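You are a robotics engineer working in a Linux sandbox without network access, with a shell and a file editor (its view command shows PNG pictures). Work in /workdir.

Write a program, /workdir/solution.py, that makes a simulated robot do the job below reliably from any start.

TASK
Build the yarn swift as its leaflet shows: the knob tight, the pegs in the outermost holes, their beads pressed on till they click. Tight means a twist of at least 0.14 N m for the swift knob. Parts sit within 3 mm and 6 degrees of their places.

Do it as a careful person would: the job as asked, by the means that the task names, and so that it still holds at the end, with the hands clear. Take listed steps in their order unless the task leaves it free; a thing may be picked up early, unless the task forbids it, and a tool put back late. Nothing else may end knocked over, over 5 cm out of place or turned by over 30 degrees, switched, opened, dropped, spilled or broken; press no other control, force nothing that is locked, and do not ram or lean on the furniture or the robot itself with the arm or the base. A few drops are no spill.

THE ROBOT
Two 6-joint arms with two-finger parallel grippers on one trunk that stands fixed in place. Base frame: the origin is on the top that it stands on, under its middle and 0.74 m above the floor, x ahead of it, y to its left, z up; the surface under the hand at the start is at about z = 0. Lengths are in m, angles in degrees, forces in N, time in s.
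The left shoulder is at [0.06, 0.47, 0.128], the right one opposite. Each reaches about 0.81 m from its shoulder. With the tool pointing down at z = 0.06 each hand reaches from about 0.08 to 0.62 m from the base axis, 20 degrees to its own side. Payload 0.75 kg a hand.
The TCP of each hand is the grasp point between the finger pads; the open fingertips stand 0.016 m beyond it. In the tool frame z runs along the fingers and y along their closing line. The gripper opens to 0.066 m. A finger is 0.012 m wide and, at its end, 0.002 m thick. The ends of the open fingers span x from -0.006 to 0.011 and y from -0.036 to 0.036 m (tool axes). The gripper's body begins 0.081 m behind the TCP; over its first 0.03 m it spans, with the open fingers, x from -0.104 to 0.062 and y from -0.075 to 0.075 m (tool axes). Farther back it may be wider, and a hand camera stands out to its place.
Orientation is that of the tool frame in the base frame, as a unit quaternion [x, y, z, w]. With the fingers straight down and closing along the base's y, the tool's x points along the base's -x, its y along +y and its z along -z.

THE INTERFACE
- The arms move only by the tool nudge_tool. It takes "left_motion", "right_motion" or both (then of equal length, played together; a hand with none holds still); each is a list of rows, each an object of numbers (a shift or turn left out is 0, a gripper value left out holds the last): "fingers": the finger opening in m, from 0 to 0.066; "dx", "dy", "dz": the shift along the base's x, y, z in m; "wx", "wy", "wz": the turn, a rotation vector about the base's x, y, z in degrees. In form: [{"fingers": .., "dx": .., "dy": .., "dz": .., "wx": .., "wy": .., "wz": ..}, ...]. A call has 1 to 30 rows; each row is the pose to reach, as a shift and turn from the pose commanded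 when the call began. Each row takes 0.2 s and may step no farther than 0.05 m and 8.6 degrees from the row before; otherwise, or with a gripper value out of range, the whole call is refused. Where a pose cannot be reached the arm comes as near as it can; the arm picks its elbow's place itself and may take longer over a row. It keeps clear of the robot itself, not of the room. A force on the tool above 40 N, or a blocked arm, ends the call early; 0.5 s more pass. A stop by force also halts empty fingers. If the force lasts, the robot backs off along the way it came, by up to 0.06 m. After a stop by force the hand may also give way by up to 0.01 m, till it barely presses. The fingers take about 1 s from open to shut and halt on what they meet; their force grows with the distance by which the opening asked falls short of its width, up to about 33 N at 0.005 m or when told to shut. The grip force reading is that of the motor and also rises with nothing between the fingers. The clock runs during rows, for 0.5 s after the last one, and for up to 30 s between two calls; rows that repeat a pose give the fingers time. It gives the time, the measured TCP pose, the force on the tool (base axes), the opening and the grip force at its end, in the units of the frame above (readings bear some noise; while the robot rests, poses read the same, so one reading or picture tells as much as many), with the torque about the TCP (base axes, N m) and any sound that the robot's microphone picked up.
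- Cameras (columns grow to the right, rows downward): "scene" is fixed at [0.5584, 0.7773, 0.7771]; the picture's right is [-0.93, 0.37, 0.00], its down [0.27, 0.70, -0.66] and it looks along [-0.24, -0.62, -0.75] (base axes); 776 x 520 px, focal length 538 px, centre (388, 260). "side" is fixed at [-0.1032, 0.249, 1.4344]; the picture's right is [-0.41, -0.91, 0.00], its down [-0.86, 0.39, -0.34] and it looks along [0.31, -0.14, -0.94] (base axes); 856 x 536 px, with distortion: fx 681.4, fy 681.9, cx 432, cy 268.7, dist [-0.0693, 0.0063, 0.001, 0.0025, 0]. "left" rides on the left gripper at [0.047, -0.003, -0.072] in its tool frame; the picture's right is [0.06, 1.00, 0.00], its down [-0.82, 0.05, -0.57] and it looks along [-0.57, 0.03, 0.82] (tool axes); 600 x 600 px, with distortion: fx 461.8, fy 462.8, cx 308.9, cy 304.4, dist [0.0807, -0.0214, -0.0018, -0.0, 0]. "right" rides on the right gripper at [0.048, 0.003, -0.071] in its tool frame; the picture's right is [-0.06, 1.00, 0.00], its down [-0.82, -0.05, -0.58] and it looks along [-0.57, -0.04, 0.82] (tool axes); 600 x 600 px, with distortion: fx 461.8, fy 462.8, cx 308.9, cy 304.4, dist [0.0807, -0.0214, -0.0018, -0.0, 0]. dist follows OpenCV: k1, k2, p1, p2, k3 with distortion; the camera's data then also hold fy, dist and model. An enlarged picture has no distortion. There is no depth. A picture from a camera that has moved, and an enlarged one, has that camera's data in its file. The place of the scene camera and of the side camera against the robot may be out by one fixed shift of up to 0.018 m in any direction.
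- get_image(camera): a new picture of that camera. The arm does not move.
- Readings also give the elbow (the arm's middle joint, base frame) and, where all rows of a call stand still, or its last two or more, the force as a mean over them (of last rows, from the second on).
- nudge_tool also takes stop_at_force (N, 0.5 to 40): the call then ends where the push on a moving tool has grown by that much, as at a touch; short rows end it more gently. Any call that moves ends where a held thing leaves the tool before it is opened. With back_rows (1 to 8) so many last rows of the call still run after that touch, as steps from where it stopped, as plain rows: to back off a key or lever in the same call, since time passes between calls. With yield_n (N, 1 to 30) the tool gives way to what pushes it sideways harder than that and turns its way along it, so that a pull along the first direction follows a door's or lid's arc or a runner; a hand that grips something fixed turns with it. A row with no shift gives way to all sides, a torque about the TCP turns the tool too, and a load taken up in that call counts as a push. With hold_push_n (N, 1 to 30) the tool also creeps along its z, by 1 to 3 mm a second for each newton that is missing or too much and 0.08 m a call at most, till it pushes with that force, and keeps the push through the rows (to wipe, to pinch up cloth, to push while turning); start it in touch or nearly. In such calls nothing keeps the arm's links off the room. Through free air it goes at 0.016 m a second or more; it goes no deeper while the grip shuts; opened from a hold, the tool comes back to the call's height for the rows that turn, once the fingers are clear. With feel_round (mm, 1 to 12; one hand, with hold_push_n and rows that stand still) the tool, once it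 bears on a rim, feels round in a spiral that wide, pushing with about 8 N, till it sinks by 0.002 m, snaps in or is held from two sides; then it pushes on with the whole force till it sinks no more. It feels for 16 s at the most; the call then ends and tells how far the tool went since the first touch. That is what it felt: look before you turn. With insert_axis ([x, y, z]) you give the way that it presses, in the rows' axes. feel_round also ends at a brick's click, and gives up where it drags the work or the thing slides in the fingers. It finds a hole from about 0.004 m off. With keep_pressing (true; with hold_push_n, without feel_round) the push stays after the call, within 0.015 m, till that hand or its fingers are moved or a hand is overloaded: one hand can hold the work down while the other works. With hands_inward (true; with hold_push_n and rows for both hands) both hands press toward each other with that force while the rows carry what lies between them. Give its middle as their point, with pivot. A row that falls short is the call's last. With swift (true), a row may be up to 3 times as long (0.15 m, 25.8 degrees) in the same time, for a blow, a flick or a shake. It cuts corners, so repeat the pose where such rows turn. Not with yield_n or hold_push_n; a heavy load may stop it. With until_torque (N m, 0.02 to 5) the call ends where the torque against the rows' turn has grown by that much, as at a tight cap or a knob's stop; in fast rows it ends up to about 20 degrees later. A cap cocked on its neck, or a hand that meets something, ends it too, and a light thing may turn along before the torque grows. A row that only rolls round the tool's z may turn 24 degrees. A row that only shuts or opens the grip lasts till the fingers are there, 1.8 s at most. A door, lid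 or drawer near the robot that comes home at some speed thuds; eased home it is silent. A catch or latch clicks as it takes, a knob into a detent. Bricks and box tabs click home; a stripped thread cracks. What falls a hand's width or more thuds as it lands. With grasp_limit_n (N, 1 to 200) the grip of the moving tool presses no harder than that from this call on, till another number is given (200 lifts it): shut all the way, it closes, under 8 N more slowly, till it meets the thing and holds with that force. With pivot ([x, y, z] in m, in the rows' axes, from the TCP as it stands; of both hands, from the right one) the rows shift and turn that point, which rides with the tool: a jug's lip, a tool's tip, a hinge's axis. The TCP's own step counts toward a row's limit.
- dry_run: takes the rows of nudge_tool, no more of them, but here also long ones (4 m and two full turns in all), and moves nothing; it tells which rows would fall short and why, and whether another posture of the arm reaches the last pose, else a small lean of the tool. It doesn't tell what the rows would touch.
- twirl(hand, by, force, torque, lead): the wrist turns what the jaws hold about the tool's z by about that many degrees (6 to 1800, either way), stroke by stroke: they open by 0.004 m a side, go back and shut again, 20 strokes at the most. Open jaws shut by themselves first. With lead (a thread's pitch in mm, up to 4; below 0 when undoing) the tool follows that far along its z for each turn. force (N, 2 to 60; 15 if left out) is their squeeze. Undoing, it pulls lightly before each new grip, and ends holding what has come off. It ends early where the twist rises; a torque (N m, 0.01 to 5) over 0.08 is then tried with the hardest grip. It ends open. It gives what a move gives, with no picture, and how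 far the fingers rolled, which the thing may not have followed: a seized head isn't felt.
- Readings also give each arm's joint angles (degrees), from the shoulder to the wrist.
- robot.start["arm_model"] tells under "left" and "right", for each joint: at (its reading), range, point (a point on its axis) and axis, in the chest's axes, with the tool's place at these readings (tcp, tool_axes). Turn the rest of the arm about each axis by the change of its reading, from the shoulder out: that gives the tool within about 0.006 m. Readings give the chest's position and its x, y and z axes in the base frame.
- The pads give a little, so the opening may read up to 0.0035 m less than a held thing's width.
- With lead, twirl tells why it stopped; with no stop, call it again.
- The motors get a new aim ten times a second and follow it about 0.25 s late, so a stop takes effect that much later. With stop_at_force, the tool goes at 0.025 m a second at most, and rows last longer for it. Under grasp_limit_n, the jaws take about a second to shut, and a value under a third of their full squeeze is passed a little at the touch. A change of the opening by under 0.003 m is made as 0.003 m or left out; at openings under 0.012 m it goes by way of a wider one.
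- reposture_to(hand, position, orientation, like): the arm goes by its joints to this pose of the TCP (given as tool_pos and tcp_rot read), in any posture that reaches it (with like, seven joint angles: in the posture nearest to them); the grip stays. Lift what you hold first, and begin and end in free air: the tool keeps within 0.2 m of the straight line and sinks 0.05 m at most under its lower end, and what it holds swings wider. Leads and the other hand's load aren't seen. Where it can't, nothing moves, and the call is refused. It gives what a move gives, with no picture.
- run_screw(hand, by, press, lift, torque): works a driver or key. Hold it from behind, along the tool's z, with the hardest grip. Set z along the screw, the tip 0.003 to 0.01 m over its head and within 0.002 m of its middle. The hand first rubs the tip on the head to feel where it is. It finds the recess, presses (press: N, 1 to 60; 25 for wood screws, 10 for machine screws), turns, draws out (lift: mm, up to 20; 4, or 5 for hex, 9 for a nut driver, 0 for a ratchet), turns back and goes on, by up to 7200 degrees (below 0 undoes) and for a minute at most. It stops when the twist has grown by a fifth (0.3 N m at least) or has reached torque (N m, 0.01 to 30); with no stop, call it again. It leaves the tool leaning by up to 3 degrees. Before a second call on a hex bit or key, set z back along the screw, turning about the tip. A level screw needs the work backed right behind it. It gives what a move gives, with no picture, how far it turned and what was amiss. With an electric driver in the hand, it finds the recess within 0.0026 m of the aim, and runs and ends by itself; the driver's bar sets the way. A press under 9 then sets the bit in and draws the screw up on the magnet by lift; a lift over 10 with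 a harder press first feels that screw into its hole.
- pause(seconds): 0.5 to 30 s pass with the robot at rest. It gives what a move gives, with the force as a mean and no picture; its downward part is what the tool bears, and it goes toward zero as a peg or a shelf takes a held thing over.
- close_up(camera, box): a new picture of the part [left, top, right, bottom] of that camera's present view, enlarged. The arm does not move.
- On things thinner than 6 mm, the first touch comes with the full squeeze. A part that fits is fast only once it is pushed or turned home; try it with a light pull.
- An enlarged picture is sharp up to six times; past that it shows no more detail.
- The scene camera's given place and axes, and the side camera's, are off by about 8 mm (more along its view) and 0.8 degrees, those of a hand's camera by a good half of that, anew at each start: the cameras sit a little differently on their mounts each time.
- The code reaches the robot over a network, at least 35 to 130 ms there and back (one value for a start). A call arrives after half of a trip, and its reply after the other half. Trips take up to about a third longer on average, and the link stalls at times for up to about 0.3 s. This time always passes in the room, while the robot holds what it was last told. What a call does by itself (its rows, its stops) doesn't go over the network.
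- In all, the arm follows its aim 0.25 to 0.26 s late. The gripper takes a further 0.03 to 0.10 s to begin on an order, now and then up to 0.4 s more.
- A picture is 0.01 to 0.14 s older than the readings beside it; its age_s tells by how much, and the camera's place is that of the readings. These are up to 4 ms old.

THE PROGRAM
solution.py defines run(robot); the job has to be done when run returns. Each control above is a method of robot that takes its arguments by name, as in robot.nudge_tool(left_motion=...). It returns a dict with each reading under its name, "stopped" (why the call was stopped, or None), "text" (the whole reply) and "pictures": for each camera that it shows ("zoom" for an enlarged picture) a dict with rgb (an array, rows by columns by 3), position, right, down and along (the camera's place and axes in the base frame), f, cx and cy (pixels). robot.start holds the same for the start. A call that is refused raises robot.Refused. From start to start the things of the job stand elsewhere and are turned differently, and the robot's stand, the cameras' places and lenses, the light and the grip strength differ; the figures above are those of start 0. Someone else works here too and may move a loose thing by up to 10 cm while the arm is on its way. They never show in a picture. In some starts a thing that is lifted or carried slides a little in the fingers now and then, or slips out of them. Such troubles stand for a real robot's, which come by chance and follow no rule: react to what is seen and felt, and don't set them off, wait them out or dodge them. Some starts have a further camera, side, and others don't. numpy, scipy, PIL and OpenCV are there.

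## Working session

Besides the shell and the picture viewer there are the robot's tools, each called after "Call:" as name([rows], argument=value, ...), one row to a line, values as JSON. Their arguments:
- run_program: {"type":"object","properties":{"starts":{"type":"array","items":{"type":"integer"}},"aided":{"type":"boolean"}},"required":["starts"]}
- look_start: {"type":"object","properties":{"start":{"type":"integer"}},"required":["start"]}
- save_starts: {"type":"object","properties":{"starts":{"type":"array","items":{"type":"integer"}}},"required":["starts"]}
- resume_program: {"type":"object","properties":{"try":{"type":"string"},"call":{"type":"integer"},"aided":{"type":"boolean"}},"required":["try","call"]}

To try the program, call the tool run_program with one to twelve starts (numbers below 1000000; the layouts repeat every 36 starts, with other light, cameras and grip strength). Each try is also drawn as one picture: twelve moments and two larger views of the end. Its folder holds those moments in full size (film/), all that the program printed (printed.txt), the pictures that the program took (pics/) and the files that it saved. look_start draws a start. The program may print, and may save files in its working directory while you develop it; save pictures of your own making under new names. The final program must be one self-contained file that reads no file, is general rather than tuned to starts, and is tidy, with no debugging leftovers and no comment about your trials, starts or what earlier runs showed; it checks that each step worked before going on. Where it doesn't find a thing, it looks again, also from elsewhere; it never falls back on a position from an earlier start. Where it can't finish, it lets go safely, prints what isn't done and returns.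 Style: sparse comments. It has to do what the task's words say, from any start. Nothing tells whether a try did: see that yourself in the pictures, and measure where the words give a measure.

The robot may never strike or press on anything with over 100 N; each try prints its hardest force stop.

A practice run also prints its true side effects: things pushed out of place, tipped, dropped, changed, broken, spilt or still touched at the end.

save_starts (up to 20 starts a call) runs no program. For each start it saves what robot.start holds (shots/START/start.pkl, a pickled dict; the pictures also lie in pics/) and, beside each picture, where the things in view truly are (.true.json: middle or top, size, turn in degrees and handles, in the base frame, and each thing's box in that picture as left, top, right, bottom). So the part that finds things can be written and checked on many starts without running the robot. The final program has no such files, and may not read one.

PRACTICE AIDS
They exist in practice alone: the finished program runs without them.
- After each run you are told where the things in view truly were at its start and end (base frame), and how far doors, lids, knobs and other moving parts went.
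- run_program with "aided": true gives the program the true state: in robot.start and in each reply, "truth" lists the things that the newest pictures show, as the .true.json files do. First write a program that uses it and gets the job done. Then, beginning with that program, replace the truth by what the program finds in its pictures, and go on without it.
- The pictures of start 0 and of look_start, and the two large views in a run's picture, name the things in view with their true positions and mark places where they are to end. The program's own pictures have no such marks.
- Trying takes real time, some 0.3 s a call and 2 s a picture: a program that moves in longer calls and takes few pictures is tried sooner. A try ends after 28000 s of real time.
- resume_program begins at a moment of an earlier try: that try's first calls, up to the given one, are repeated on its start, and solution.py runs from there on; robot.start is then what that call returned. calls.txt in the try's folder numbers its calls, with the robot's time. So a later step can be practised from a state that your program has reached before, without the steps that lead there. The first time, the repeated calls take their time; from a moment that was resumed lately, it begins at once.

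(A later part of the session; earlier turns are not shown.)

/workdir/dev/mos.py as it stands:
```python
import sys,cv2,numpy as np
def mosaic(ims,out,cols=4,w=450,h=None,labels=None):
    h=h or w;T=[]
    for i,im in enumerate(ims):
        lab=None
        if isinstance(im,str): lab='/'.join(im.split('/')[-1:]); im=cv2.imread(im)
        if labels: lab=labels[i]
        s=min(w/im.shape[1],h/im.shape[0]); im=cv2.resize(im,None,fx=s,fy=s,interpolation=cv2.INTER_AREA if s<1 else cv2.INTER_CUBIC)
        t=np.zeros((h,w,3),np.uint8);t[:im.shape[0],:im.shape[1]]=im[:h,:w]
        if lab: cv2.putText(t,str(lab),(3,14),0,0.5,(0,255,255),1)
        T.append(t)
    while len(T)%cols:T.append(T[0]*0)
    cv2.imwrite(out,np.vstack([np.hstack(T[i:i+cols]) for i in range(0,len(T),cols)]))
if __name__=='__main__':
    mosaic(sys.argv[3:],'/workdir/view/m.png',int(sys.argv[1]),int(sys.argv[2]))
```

```bash
cd /workdir && cat src/d_find.py dev/s1.py dev/dbg.py dev/off.py dev/v3.py
```

```text
class Table:
    """The table from above: where it is bare, and where the leaflets and the wall stand."""
    CELL = .005

    def __init__(self, views):
        self.cells = np.moveaxis(np.mgrid[-.1:.8:self.CELL, -.7:.7:self.CELL, 0:1][..., 0], 0, -1)
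        bare, white, count = np.zeros((3, *self.cells.shape[:2]))
        for view in views:
            u = view.project(self.cells)
            seen = view.at(view.free, u) & (norm(self.cells - view.p) < 3 * view.p[2])
            bare = np.maximum(bare, seen * view.share('table', u))
            white, count = white + seen * view.share('white', u), count + seen
        bare = cv2.morphologyEx(np.uint8(bare > .6), cv2.MORPH_OPEN, np.ones((3, 3)))
        paper = cv2.blur((white / np.maximum(count, 1) > .3) * 1., (7, 7)) > .3
        paper = np.uint8(paper & (bare == 0) & (self.cells[..., 0] > .33))
        paper = cv2.morphologyEx(paper, cv2.MORPH_OPEN, np.ones((7, 15)))
        self.depth = np.cumsum(np.maximum.accumulate(paper), axis=0) * self.CELL
        _, labels, stats, _ = cv2.connectedComponentsWithStats(bare & (self.depth == 0))
        top = cv2.findNonZero(np.uint8(labels == 1 + stats[1:, 4].argmax()))
        self.top = cv2.fillConvexPoly(np.zeros_like(bare), cv2.convexHull(top), 1) & (self.depth < .012)
        self.room = cv2.distanceTransform(self.top, cv2.DIST_L2, 5) * self.CELL
        self.bare = bare > 0

    def at(self, image, X):
        i = np.rint((X - self.cells[0, 0])[..., :2] / self.CELL).astype(int)
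        i = np.clip(i, 0, np.array(image.shape) - 1)
        return image[i[..., 0], i[..., 1]]

    def balls(self):
        depth, cells = self.depth[::2, ::4], self.cells[::2, ::4]
        slope = (depth > 0) & (depth < .2)
        return np.c_[cells[slope][:, :2] + [.008, 0], depth[slope] * 1.37 - .006, np.full(slope.sum(), .01)]


def merit(views, part, others=()):
    """Fits a part that stands on the table; tells from 0 to 1 how well its edges and colours agree."""
    views = [view for view in views if len(view.outline(part, others)[0]) >= 8]
    if not views:
        return 0
    edges = fit(views, [part], [.004, .004, 0, 0, 0, 3 * isinstance(part.shape, Bar)], others, reaches=(4, 3, 2))
    colours = sorted(view.match(part, np.zeros((1, 3)), others)[0] for view in views)
    return edges * max(np.mean(colours[len(colours) // 2:]), 0)


def peaks(places, scores, floor, apart):
    out = []
    for i in np.argsort(-scores):
        if scores[i] < floor:
            break
        if all(norm(places[i] - places[j]) > apart for j in out):
            out.append(i)
    return out


def round_places(views, kind, table):
    shape, base = SHAPES[kind], .009 * (kind == 'peg')
    cells = np.mgrid[-.1:.75:.0025, -.7:.7:.0025, base:1].reshape(3, -1).T
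    cells = cells[table.at(table.room, cells) > 0]
    total = np.zeros(len(cells))
    for view in views:
        coloured = cv2.dilate(view.classes[..., list(COLOURS).index(shape.colour)], np.ones((9, 9))) * view.free
        likely = np.flatnonzero((view.at(coloured, view.project(cells + UP * shape.height * .6)) > 150)
                                & (norm(cells - view.p) < .7))
        tiles = np.floor(cells[likely] / .08) @ [100, 1, 0]
        for tile in np.unique(tiles):
            members = likely[tiles == tile]
            middle = cells[members].mean(0)
            total[members] += np.maximum(view.match(Part(kind, middle), cells[members] - middle), 0) ** 2
    return [Part(kind, cells[i]) for i in peaks(cells, total, .2, .02)[:12]]


def bar_places(views, kind, table):
    votes = 0
    for view in views:
        u = view.project(table.cells + UP * Bar.height)
        votes = votes + view.at(view.free, u) * view.share(SHAPES[kind].band, u) * (norm(table.cells - view.p) < .7)
    votes = cv2.blur(votes * table.top, (5, 5)).ravel()
    cells = table.cells.reshape(-1, 3)
    bands = cells[peaks(cells, votes, .35, .04)[:8]]
    places = [Part(kind, (a + b) / 2, rot_z(bearing(a - b))) for i, a in enumerate(bands) for b in bands[:i]
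              if abs(norm(a - b) - 2 * np.mean(Bar.BAND)) < .015]
    for place in places:
        seeing = [view for view in views if view.sees(place.p)]
        if seeing:
            fit(seeing, [place], [.005, .005, 0, 0, 0, 4], reaches=(10, 7))
    return places


def detect(views, wanted, table, known=()):
    """Finds the wanted number of each kind of part on the table, apart from the known ones."""
    ranked = []
    kinds = set(wanted) | ({'bead', 'collar'} if {'bead', 'collar'} & set(wanted) else set())
    for kind in sorted(kinds):
        places = (bar_places if isinstance(SHAPES[kind], Bar) else round_places)(views, kind, table)
        ranked += [(merit(views, place, known), place) for place in places]
    taken = []
    for score, place in sorted(ranked, key=lambda entry: -entry[0]):
        if score > .18 and all(norm((place.p - other.p)[:2]) > .015 or other.p[2] > .03 for other in [*known, *taken]):
            place.score = score
            taken.append(place)
    return [place for kind, count in wanted.items() for place in [t for t in taken if t.kind == kind][:count]]

def run(robot):
    link=Link(robot);L,R=Arm(link,'left'),Arm(link,'right')
    def goq(A,q):
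        q0=A.joints();A.follow([list(np.linspace(q0,q,12))],.04,OPEN)
    def stand(A,th,r,z,rel,pitch):
        return A.solve(A.shoulder*FLAT+r*heading(th*A.side)+z*UP,tool_axes((th+rel)*A.side,pitch))
    def look(A,X,rel,pitch,dist):
        best=None;th=bearing(X-A.shoulder)
        for r in range(-150,151,15):
            for pt in range(-40,21,10):
                for d in(.22,.26,.3,.34,.38):
                    Rt=tool_axes(th+r*A.side,pt);p=X-Rt@(A.mount[0]+d*np.array([-np.sin(.36),0,np.cos(.36)]));q=A.solve(p,Rt)
                    if A.slack(q)<3 or p[2]<.19 or p[0]>.46 or p[0]<.08:continue
                    c=abs(r-rel)/30+abs(pt-pitch)/15+abs(d-dist)/.08
                    if best is None or c<best[0]:best=c,q,(r,pt,d)
        return best[1]
    for A in(L,R):A.sync()
    for A in(L,R):goq(A,stand(A,10,.2,.3,0,0))
    F=None
    for A in(R,L):
        for v in[(10,.16,.3,0,0),(68,.16,.3,0,0),(86,.28,.3,0,-8),(55,.27,.32,0,-15),(22,.3,.3,0,-8)]:
            goq(A,stand(A,*v));TAG[0]='survey';link.call('get_image',camera=A.name)
            for t in robot.truth:
                if t['name']=='swift foot':F=np.array(t['centre'])*FLAT
        for v in[(-60,-10,.3),(0,-35,.36),(60,-20,.26),(110,10,.3),(0,5,.26)]:
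            goq(A,look(A,F,*v));TAG[0]='foot';link.call('get_image',camera=A.name)
        goq(A,stand(A,10,.2,.3,0,0))


# ---------------- debug tail ----------------
import pickle, time, traceback
np.set_printoptions(precision=4, suppress=True, linewidth=200)
LOG = []
def _strip(r):
    d = {k: v for k, v in r.items() if k != 'pictures'}
    d['pictures'] = {c: {k: v for k, v in p.items() if k != 'rgb'} for c, p in r.get('pictures', {}).items()}
    return d
TAG = ['']
class Spy:
    def __init__(s, robot):
        s.r = robot; s.start = robot.start; s.Refused = robot.Refused; s.truth = robot.start.get('truth'); s.n = 0
        LOG.append(('start', {}, _strip(robot.start), ''))
    def __getattr__(s, name):
        def f(**kw):
            import sys
            fr = sys._getframe(1); st = []
            while fr and len(st) < 9:
                st.append(fr.f_code.co_name); fr = fr.f_back
            r = getattr(s.r, name)(**kw); s.n += 1
            if 'truth' in r: s.truth = r['truth']
            d = _strip(r); d['n'] = s.n; d['stack'] = st
            LOG.append((name, kw, d, TAG[0])); return r
        return f
_run = run
def run(robot):
    global SPY
    SPY = Spy(robot); t = time.process_time()
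    try: _run(SPY)
    except Exception: print(traceback.format_exc()[-1500:])
    finally:
        pickle.dump(LOG, open('log.pkl', 'wb')); print('cpu %.0f s, %d calls, %d pictures' % (time.process_time() - t, SPY.n, sum(bool(l[2]['pictures']) for l in LOG[1:])))
import sys,glob,pickle,time,os
sys.path.insert(0,'/workdir/dev')
for f in sorted(glob.glob('/workdir/src/*.py')): exec(compile(open(f).read(),f,'exec'))
from mos import mosaic
np.set_printoptions(precision=4,suppress=True,linewidth=200)
KIND={'swift foot':'foot','turned column':'column','bearing ring':'ring','brass collar':'collar','teal swift arm':'teal arm','orange swift arm':'orange arm','swift peg':'peg','swift knob':'knob','peg bead':'bead'}
def true_parts(T): return [Part(KIND[t['name']],[*t['centre'][:2],t['foot_top_z'][0]],rot_z(t['yaw'])) for t in T if t['name'] in KIND]
def readlog(run):
    LOG=pickle.load(open(run+'/log.pkl','rb'));fs=sorted((f for f in glob.glob(run+'/pics/*.png') if not f.split('/')[-1].startswith('000_')),key=lambda f:int(f.split('/')[-1].split('_')[0]))
    L=[l for l in LOG[1:] if l[2]['pictures']];fs=fs[len(fs)-len(L):]
    for l,f in zip(L,fs): l[2]['file']=f
    return LOG
def picture(d):
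    pic=dict(list(d['pictures'].values())[0]);pic['rgb']=cv2.imread(d['file'])[:,:,::-1].copy();return pic
def views(run):
    LOG=readlog(run)
    class Rb: start=LOG[0][2]
    link=Link(Rb);arms={n:Arm(link,n) for n in('left','right')};V=[];T={}
    for name,kw,d,tag in LOG[1:]:
        if 'left_tool_pos' in d: link.readings=d
        if d['pictures']:
            v=View(arms[kw['camera']],picture(d));v.tag=tag;v.n=d['n'];v.truth=d.get('truth');V.append(v)
            for t in d.get('truth',[]): T.setdefault((t['name'],tuple(t['centre'])),t)
    return list(arms.values()),V,list(T.values())
def draw(v,parts,mask=True):
    im=v.rgb[:,:,::-1].copy()
    if mask: cv2.drawContours(im,cv2.findContours(np.uint8(v.free),cv2.RETR_LIST,cv2.CHAIN_APPROX_NONE)[0],-1,(255,0,255),1)
    for o in parts:
        for q in v.project(v.outline(o,parts,5)[0]): cv2.circle(im,(int(q[0]*16),int(q[1]*16)),10,(0,0,255),-1,cv2.LINE_AA,4)
    return im
from off import *
from multiprocessing import Pool
W={'column':1,'ring':1,'teal arm':1,'orange arm':1,'collar':1,'knob':1,'peg':4,'bead':4}
def one(run):
    t0=time.time();arms,V,T=views(run);P=true_parts(T);F=[p for p in P if p.kind=='foot'][0]
    S=[(v,spot_foot(v)) for v in V];s=''.join('F' if f else '.' for v,f in S);S=[x for x in S if x[1]]
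    foot=calibrate_roughly(arms,S);m=calibrate(arms,V,[foot],(5,3,2));t1=time.time()
    tb=Table(V);D=detect(V,{k:n+2 for k,n in W.items()},tb,[foot]);t2=time.time();o=[];good=[]
    for k in W:
        d=[x for x in D if x.kind==k];good+=d[:W[k]];e=[min(norm((x.p-p.p-foot.p+F.p)[:2]) for p in P if p.kind==k)*1000 for x in d]
        o.append(k[:3]+':'+','.join(('%.2f'%x.score)[1:]+('' if y<6 else '!') for x,y in zip(d,e)))
    m2=calibrate(arms,V,[foot]+good,(4,3,2,2));pickle.dump(([a.errors for a in arms],[(p.kind,p.p,p.R) for p in [foot]+good]),open(run+'/cal3.pkl','wb'))
    im=np.dstack([tb.bare*120+tb.top*100,tb.top*100,(tb.depth>0)*200]).astype(np.uint8)[::-1,::-1].copy()
    for p in good+[foot]: cv2.circle(im,(int((.7-p.p[1])*200),int((.8-p.p[0])*200)),2,(0,255,255),-1)
    return '%s %s %.2f %.2f %s t %s'%(run[-7:],s,m,m2,' '.join(o),np.round(np.diff([t0,t1,t2,time.time()]))),im
if __name__=='__main__':
    out=Pool(2).map(one,sys.argv[1:] or sorted(glob.glob('../runs/02[45]_*')))
    for o in out: print(o[0])
    mosaic([o[1] for o in out],'/workdir/view/m.png',4,420,270,[o[0][:7] for o in out])
```

```bash
cd /workdir && cat dev/core0.py dev/e6lib.py dev/e14.py dev/e13.py dev/layouts.py dev/plotlay.py
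```

```text
import numpy as np, cv2, pickle, time
from scipy.spatial.transform import Rotation as Rot
np.set_printoptions(precision=4,suppress=True,linewidth=200)
DOWN=np.diag([-1.,1.,-1.]);Z=np.array([0,0,1.])
def rz(a):
    c,s=np.cos(np.radians(a)),np.sin(np.radians(a));return np.array([[c,-s,0],[s,c,0],[0,0,1]])
def ry(a):
    c,s=np.cos(np.radians(a)),np.sin(np.radians(a));return np.array([[c,0,s],[0,1,0],[-s,0,c]])
def rotv(w): return Rot.from_rotvec(np.radians(w)).as_matrix()
def vecr(R): return Rot.from_matrix(R).as_rotvec(degrees=True)
def orient(az,pitch=0.): return rz(az)@ry(pitch)@DOWN
SH={'left':np.array([.06,.47,.128]),'right':np.array([.06,-.47,.128])}
L1=np.hypot(.0596,.3);A1=np.arctan2(.0596,.3);L2=.3;L3=.1998
def fk(h,q,full=False):
    s=-1 if h=='left' else 1
    R1=rz(s*q[0]);R2=R1@ry(q[1]);E=SH[h]+R2@[.0596,0,.3];R3=R2@ry(q[2]);W=E+R3@[0,0,L2]
    R4=R3@rz(s*q[3]);R5=R4@ry(q[4]);R6=R5@rz(s*q[5]);p=W+R6[:,2]*L3
    if full: return p,R6,np.array([SH[h],SH[h],E,W,W,W]),np.array([s*R1[:,2],R2[:,1],R3[:,1],s*R4[:,2],R5[:,1],s*R6[:,2]])
    return p,R6
def ik(h,p,R):
    s=-1 if h=='left' else 1
    w=p-R[:,2]*L3-SH[h];a=np.degrees(np.arctan2(w[1],w[0]));r=np.hypot(w[0],w[1]);d=np.linalg.norm(w)
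    c=np.clip((d*d-L1*L1-L2*L2)/(2*L1*L2),-1,1);e=np.arccos(c)
    q2=np.degrees(np.arctan2(r,w[2])-np.arctan2(L2*np.sin(e),L1+L2*np.cos(e))-A1);q3=np.degrees(e+A1)
    M=(rz(a)@ry(q2+q3)).T@R
    return np.array([s*a,q2,q3,s*np.degrees(np.arctan2(M[1,2],M[0,2])),np.degrees(np.arccos(np.clip(M[2,2],-1,1))),s*np.degrees(np.arctan2(M[2,1],-M[2,0]))])
def jac(h,q):
    p,R,P,A=fk(h,q,True)
    return np.vstack([np.cross(A,p-P).T,A.T])
def azi(h,X): return np.degrees(np.arctan2(X[1]-SH[h][1],X[0]-SH[h][0]))
CAL1={'left':[0.84,0.35,-0.48,-4.93,-0.52,5.11,-0.32,-0.15,-0.07,-3.93,5.45,0.35,-2.99,-2.0,-1.76,0.31,-0.25,-0.84],
'right':[-0.24,0.31,0.2,2.37,1.36,1.49,-0.21,0.17,-0.01,-1.27,2.26,4.77,6.77,-3.52,1.1,0.18,-0.34,-0.24]}
LAG=np.array([.3,.55,.45,.2,.15,.33])
LOG=[]
CAM=np.array([.0475,0,-.072]);ALONG=np.array([-.574,0,.819])
def view_pose(X,dist,az,pitch,off=0.):
    R=orient(az,pitch); a=ry(off)@ALONG
    return np.array(X)-R@(CAM+a*dist),R
class Bot:
    def __init__(s,robot):
        s.r=robot; s.last=robot.start; s.n=0
        s.truth=robot.start.get('truth')
        LOG.append(('start',{}, s.strip(robot.start),''))
        s.L,s.R=Arm(s,'left'),Arm(s,'right')
    def strip(s,r):
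        d={k:v for k,v in r.items() if k!='pictures'}
        d['pictures']={c:{k:v for k,v in p.items() if k!='rgb'} for c,p in r.get('pictures',{}).items()}
        return d
    def call(s,name,tag='',**kw):
        r=getattr(s.r,name)(**kw); s.n+=1
        if 'left_tool_pos' in r: s.last=r
        if 'truth' in r: s.truth=r['truth']
        d=s.strip(r); d['n']=s.n; d['last']=s.strip(s.last); d['last'].pop('truth',None)
        d['qc']={a.h:a.qc.copy() for a in(s.L,s.R)}
        LOG.append((name,kw,d,tag)); return r
    def pic(s,c,tag=''): return s.call('get_image',tag,camera=c)['pictures'][c]
    def zoom(s,c,box,tag=''): return s.call('close_up',tag,camera=c,box=[int(b) for b in box])['pictures']['zoom']
    def thing(s,name,k=0): return [t for t in s.truth if t['name']==name][k]
    def dump(s): pickle.dump(LOG,open('log.pkl','wb'))
class Arm:
    def __init__(s,b,h):
        s.b,s.h=b,h;s.cal=np.array(CAL1[h]);s.qc=s.q-s.sag(s.q)
    def get(s,k): return s.b.last[s.h+'_'+k]
    @property
    def q(s): return ik(s.h,np.array(s.get('tool_pos')),Rot.from_quat(s.get('tcp_rot')).as_matrix())
    def sag(s,q):
        p,R,P,A=fk(s.h,q,True);return np.array([0,2*np.linalg.norm((P[3]-P[0])[:2]),.5,0,0,0])
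    def fk(s,q):
        x=s.cal;p,R=fk(s.h,q+x[:6]);B=rotv(x[15:18]);return B@(p-SH[s.h])+SH[s.h]+x[12:15]/1000,B@R
    def ik(s,p,R):
        x=s.cal;B=rotv(x[15:18]);return ik(s.h,B.T@(p-SH[s.h]-x[12:15]/1000)+SH[s.h],B.T@R)-x[:6]
    def pose(s): return s.fk(s.q)
    def play(s,qs,fingers=None,tag='',roll=0,**kw):
        if roll: qs=[q+np.eye(6)[5]*roll*(-1)**i*(i<len(qs)-1) for i,q in enumerate(qs)]
        for i in range(0,len(qs),30):
            p0,R0=fk(s.h,s.qc);rows=[]
            for q in qs[i:i+30]:
                p,R=fk(s.h,q);rows.append(dict(zip(('dx','dy','dz','wx','wy','wz'),map(float,np.r_[p-p0,vecr(R@R0.T)]))))
                if fingers is not None: rows[-1]['fingers']=float(fingers)
            s.qc=q.copy();r=s.b.call('nudge_tool',tag,**{s.h+'_motion':rows},**kw)
            if r['stopped']: s.qc=s.q;break
        return r
    def go(s,p,R=None,step=.03,joint=False,**kw):
        p0,R0=s.pose();R=R0 if R is None else R;p=np.array(p,float);w=vecr(R@R0.T);q0=s.q;q1=s.ik(p,R)
        n=int(max(2,np.ceil(np.linalg.norm(p-p0)/step),np.ceil(np.linalg.norm(w)/7)))
        if joint: n=int(max(n,abs(q1-q0).max()/4));qs=[q0+(q1-q0)*i/n for i in range(n+1)]
        else: qs=[s.ik(p0+(p-p0)*i/n,rotv(w*i/n)@R0) for i in range(n+1)]
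        e=s.qc+s.sag(q0)-q0;out=[]
        for a,c in zip(qs[:-1],qs[1:]):
            e=np.clip(e+(c-a)*4,-LAG,LAG);out.append(c+e-s.sag(c))
        r=s.play(out,**kw);LOG[-1][2]['qt']=q1;s.err=(s.pose()[0]-p)*1000;return r
    def relax(s):
        q=s.q;qc=q-s.sag(q);s.play([qc],tag='relax')
    def trim(s,X,off=np.zeros(3),tol=.0005,n=5):
        out=[];s.relax()
        for k in range(n+1):
            p,R=s.pose();e=(np.array(X)-p-R@off)[:2];out.append(tuple(np.round(e*1000,1).tolist()))
            if np.linalg.norm(e)<tol or k==n:break
            q=s.q;J=np.array([(lambda a:a[0]+a[1]@off)(s.fk(q+np.eye(6)[j]))-p-R@off for j in(3,4)]).T[:2]
            d=np.linalg.solve(J,e);qc=s.qc.copy()
            for j,x in zip((3,4),d):
                if abs(x)>.1: qc[j]=q[j]+x*.9+LAG[j]*np.sign(x)
            s.play([(s.qc+qc)/2,qc],tag='trim')
        return out
    def grip(s,w,**kw): return s.play([s.qc],fingers=w,**kw)
    def say(s,msg=''):
        r=s.b.last;g=s.get
        print(s.b.n,s.h[0],msg,np.round(s.pose()[0]*1000,1),'F',g('wrist_force'),'T',g('wrist_torque'),'gap',g('finger_gap'),g('gripper_force'),r['stopped'] or '',{k:v for k,v in r.items() if not k.startswith(('left','right','chest','stop')) and k not in('text','pictures','truth','stopped','clock')} or '')
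    def sink(s,dz,**kw):
        q=s.q;k=jac(s.h,q)[2,1];d=np.degrees(-dz/k);qc=s.qc.copy();qc[1]=q[1]+d+LAG[1]*np.sign(d)-s.sag(q)[1]
        n=max(2,int(abs(dz)/.004));q0=s.qc.copy();return s.play([q0+(qc-q0)*(i+1)/n for i in range(n)],**kw)
    def point(s,off,q=None):
        p,R=s.fk(s.q if q is None else q);return p+R@off
    def lean(s,e,off):
        q=s.q;P=s.point(off);J=np.array([s.point(off,q+np.eye(6)[j])-P for j in(3,4)]).T[:2];d=np.zeros(6);d[3:5]=np.linalg.solve(J,e);return d
    def sync(s):
        q=s.q;q=q-s.sag(q);p,R=fk(s.h,q);s.b.call('reposture_to',hand=s.h,position=p.tolist(),orientation=Rot.from_matrix(R).as_quat().tolist());s.qc=q
    def rub(s,X,off,over=.003,n=8,inz=.002,roll=0):
        out=[];lag=.0015;last=None
        for k in range(n+1):
            P=s.point(off);out.append(tuple(((P-X)*1000).round(1).tolist()))
            if P[2]<X[2]-inz or k==n: break
            q=s.q;e=X[:2]-P[:2];dist=np.linalg.norm(e);free=P[2]>X[2]+.002
            if last is not None:
                went=(P-last[0])[:2]@last[1]/(last[1]@last[1]);lag=np.clip(lag+(.001 if went<.4 else -.0007 if went>1.6 else 0),.0005,.005)
            if free: e=e*.5;last=None
            else:
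                if dist<.0007: e=np.array([np.cos(k*2.4),np.sin(k*2.4)])*.001;dist=.001
                last=P,e;e=e*(1+lag/dist)
            d=s.lean(e,off);qc=s.qc.copy();qc[3:5]=(s.qc+d if free else q+d+LAG*np.clip(d/.15,-1,1))[3:5]
            qc[1]=q[1]+np.degrees((P[2]-X[2]+over)/-jac(s.h,q)[2,1])+LAG[1]-s.sag(q)[1]
            q0=s.qc.copy();w=np.ones((6,6))*(np.arange(1,7)/6)[:,None]
            if free:w[:,3:5]=np.minimum(w[:,3:5]*3,1)
            s.play(list(q0+(qc-q0)*w),tag='rub',roll=roll)
        return P[2]<X[2]-inz,out
def find(b,name,k=0):
    t=b.thing(name,k);return np.array(t['centre'][:2]+[t['foot_top_z'][0]]),t
def pick(A,X,zg,w,az=None,pitch=0,tag='',shift=np.zeros(3),up=.16):
    b=A.b;G=X+shift;Ro=orient(azi(A.h,G) if az is None else az,pitch)
    p=A.pose()[0]
    if p[2]<up-.01:A.go([p[0],p[1],up])
    A.go([G[0],G[1],max(up,X[2]+zg+.06)],Ro,fingers=min(.066,w+.02),joint=True)
    A.go(G+[0,0,zg+.04],Ro);b.pic(A.h,tag+' pre');b.pic('scene')
    c=[np.array(t['centre'][:2]+[X[2]]) for t in b.truth if t['name'].startswith(tag)]
    if c:
        Y=min(c,key=lambda y:np.linalg.norm(y-X))
        if np.linalg.norm(Y-X)>.003: print('MOVED',Y-X);return pick(A,Y,zg,w,az,pitch,tag,shift,up)
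    A.go(G+[0,0,zg],Ro,step=.012);e=A.err.copy()
    A.grip(0);A.say('%s grip %s'%(tag,e.round(1)));p,R=A.pose();off=R.T@(X-p)
    if not shift.any(): off-=R.T@(R[:,1]*(R[:,1]@(X-p)))
    b.pic(A.h,tag+' grip');A.go([G[0],G[1],max(up,X[2]+zg+.06)]);b.pic(A.h,tag+' held')
    return off,R
def mate(A,X,off,Rg,az,tag='',up=.0,hover=.006,**kw):
    b=A.b;Ro=rz(az-np.degrees(np.arctan2(Rg[1,1],Rg[0,1]))+90)@Rg;p=A.pose()[0];T=X-Ro@off
    A.go([p[0],p[1],max(p[2],T[2]+.03,up)]);A.go([T[0],T[1],max(T[2]+.03,up)],Ro,joint=True);b.pic(A.h,tag+' over')
    A.go(T+[0,0,hover],Ro,step=.005);b.pic(A.h,tag+' hover')
    ok,out=A.rub(X,off,n=10,**kw);print(tag,ok,*out)
    if not ok: raise RuntimeError
    return Ro,T
def seat(A,T,Ro,off,X,depth,w,tag='',extra=.003,up=.16):
    b=A.b
    A.go(T-[0,0,depth+extra],Ro,step=.012);p,R=A.pose();A.say('seat %s'%((p+R@off-X+[0,0,depth])*1000).round(1));b.pic(A.h,tag+' seat')
    A.grip(w+.012);p=A.pose()[0];A.go([p[0],p[1],up]);b.pic(A.h,tag+' after')
F=np.array([.252,.006,0])
def tr(b,name,k=0):
    t=b.thing(name,k);print(name,t['centre'],t['yaw'],t['tilt'],t['foot_top_z']);return t
def inhand(A,name,half,n=3):
    b=A.b;o=[];p0,R0=A.pose()
    for k in range(n):
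        if k:A.go(p0+[.0033*k,-.0041*k,.003*k],R0)
        b.pic(A.h,name+' inhand');p,R=A.pose();t=min((t for t in b.truth if t['name']==name),key=lambda t:np.linalg.norm(t['centre']-p))
        o.append(R.T@(np.array(t['centre'])-[0,0,half]-p))
    print(name,'inhand',(np.array(o)*1000).round(1).tolist(),'tilt',t['tilt']);return np.mean(o,0)
def run(robot):
    b=Bot(robot);L,R=b.L,b.R;A=R;name='peg bead'
    qc=pickle.loads(QC);L.qc,R.qc=qc['left'],qc['right']
    off=np.array([-0.0003,0.0005,0.0168])
    def peg(cam='left'):
        b.pic(cam,'p');t=max((t for t in b.truth if t['name']=='swift peg'),key=lambda t:t['centre'][2])
        u=max((t for t in b.truth if t['name']==name),key=lambda t:t['centre'][2]);f=[t['tilt'] for t in b.truth if t['name']=='swift foot']
        print('   peg',t['centre'],t['tilt'],'bead',u['centre'],u['tilt'],'depth',round(1000*(t['centre'][2]+.0445-u['centre'][2]+.012)),'foot',f)
        return np.array(t['centre'])+[0,0,.0445],t['centre'][2]+.0445-u['centre'][2]+.012
    try:
        H,_=peg();Ro=orient(50)
        p,Rl=view_pose(H+[0,0,.005],.16,-60,-35,off=12);print(L.ik(p,Rl))
        for k,(dx,dy) in enumerate([(0,0),(1,0),(0,1),(-1,0),(0,-1),(1,1),(-1,-1),(1,-1),(-1,1)]):
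            H,_=peg();X=H+np.array([dx,dy,0])*.001;T=X-Ro@off
            A.go(T+[0,0,.006],Ro,step=.005);print(k,A.trim(X,off,tol=.0005)[-1]);
            for j in range(4):
                z=(A.point(off)-H)[2]
                if z<-.003:break
                A.sink(min(.004,z+.004))
            print(k,((A.point(off)-H)*1000).round(1),A.get('wrist_force'),b.last.get('heard'));_,d=peg()
            if d>.0015:
                for j in range(10):
                    A.sink(.004+.0015*j);print(' ',j,((A.point(off)-H)*1000).round(1),A.get('wrist_force'),b.last.get('heard'));peg()
                    if b.last.get('heard'):break
                break
            A.go(T+[0,0,.012],Ro,step=.005)
        A.grip(.04);A.go(T+[0,0,.04]);peg();b.pic('right','p')
    finally: b.dump()
def run(robot):
    b=Bot(robot);L,R=b.L,b.R;A=R;name='peg bead';rng=np.random.default_rng(0)
    def peg():
        b.pic('scene');t=max((t for t in b.truth if t['name']=='swift peg'),key=lambda t:t['centre'][2]);f=b.thing('swift foot')
        print('   peg',t['centre'],t['tilt'],'foot',f['centre'],f['tilt'],'bead',[(t['centre'],t['tilt']) for t in b.truth if t['name']==name and t['centre'][2]>.05]);return np.array(t['centre'])+[0,0,.0445]
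    try:
        A.sync();L.sync();A.go(A.pose()[0]*[1,1,0]+[0,0,.24]);A.go([.267,-.345,.22],orient(40),joint=True)
        off,Rg=pick(R,np.array([.267,-.345,0]),.019,.026,az=40,tag=name,up=.22)
        off=inhand(A,name,.012);H=peg()
        L.go([.2,.2,.13],orient(-60,45),joint=True)
        Ro=orient(50);T=H-Ro@off
        A.go(T+[0,0,.04],Ro,joint=True);b.pic('right','p');b.pic('left','p');print('call',b.n,off.tolist())
        A.go(T+[0,0,.008],Ro,step=.005);print(A.trim(H,off,tol=.0007));b.pic('right','p')
        for k in range(8):
            A.sink(.004+.002*k);print(k,((A.point(off)-H)*1000).round(1),A.get('wrist_force'),b.last.get('heard'));peg()
            if k%3==1:b.pic('right','p')
            if b.last.get('heard') or b.thing('swift foot')['tilt']>2:break
        A.go(T+[0,0,-.008],Ro,step=.005);A.grip(.04);A.go(T+[0,0,.04]);peg();b.pic('right','p')
    finally: b.dump()
import json,pickle,numpy as np
L=np.array([0.06,0.47]);R=np.array([0.06,-0.47])
def truth(s):
    things={}
    for c in ['scene','side','left','right']:
        try: t=json.load(open(f'/workdir/shots/{s}/pics/000_{c}.true.json'))['things']
        except Exception as e: continue
        for x in t: things.setdefault((x['name'],tuple(x['centre'])),x)
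    return list(things.values())
if __name__=='__main__':
  for s in range(40):
    T=truth(s)
    g=lambda n:[np.array(x['centre'][:2]) for x in T if x['name']==n]
    y=lambda n:[x['yaw'] for x in T if x['name']==n]
    f=g('swift foot')[0]
    d=lambda p,S:np.linalg.norm(p-S)
    small=g('peg bead')+g('swift knob')+g('brass collar')+g('bearing ring')+g('turned column')
    print(s,'foot',f,'dL %.2f dR %.2f'%(d(f,L),d(f,R)),'| arms dL',*['%.2f/%d'%(d(g(n)[0],L),y(n)[0]) for n in('teal swift arm','orange swift arm')],'| pegs dR %.2f-%.2f dF %.2f'%(min(d(p,R) for p in g('swift peg')),max(d(p,R) for p in g('swift peg')),min(d(p,f) for p in g('swift peg'))),'| small dR %.2f-%.2f'%(min(d(p,R) for p in small),max(d(p,R) for p in small)),'knob dL %.2f'%d(g('swift knob')[0],L), 'x %.2f-%.2f'%(min(p[0] for p in small),max(p[0] for p in small)),'gap %.3f'%min(d(p,q) for i,p in enumerate(small) for q in small[:i]))
import sys;sys.path.insert(0,'/workdir/dev')
from layouts import *
import cv2
S=330
def P(x,y): return int(165-y*S*.95/1.2*1.0+0),int(235-x*S*.95/1.2)
ims=[]
for s in range(36):
    im=np.full((270,330,3),255,np.uint8);T=truth(s);k=S*.95/1.2
    for sh in(L,R): cv2.circle(im,P(*sh),int(.55*k),(200,200,200),1);cv2.circle(im,P(*sh),int(.09*k),(0,0,0),1)
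    cv2.circle(im,P(0,0),int(.05*k),(0,0,0),-1)
    for t in T:
        c=t['centre'];n=t['name'];a=np.radians(t['yaw']);u=np.array([np.cos(a),np.sin(a)]);v=u[::-1]*[-1,1];sx,sy=t['size'][:2]
        col={'peg bead':(0,200,255),'swift knob':(200,0,200),'swift foot':(0,120,0),'teal swift arm':(160,160,0),'orange swift arm':(0,100,255),'swift peg':(0,0,255),'peg holder':(30,60,120),'brass collar':(0,90,90),'bearing ring':(120,120,120),'turned column':(100,160,200)}.get(n,(0,0,0))
        if n in('peg bead','swift knob','swift foot','swift peg','brass collar','bearing ring','turned column'): cv2.circle(im,P(*c[:2]),int(sx/2*k),col,-1)
        else: cv2.polylines(im,[np.array([P(*(c[:2]+i*u*sx/2+j*v*sy/2)) for i,j in((1,1),(1,-1),(-1,-1),(-1,1))])],True,col,1)
        if n=='swift foot': cv2.circle(im,P(*c[:2]),int(.166*k),col,1)
        if 'leaflet' in n and s<8: print(t)
    cv2.putText(im,str(s),(3,15),0,.6,(0,0,0),2);cv2.rectangle(im,(0,0),(329,269),(0,0,0));ims.append(im)
cv2.imwrite('/workdir/view/lay.png',np.vstack([np.hstack(ims[i:i+6]) for i in range(0,36,6)]))
```

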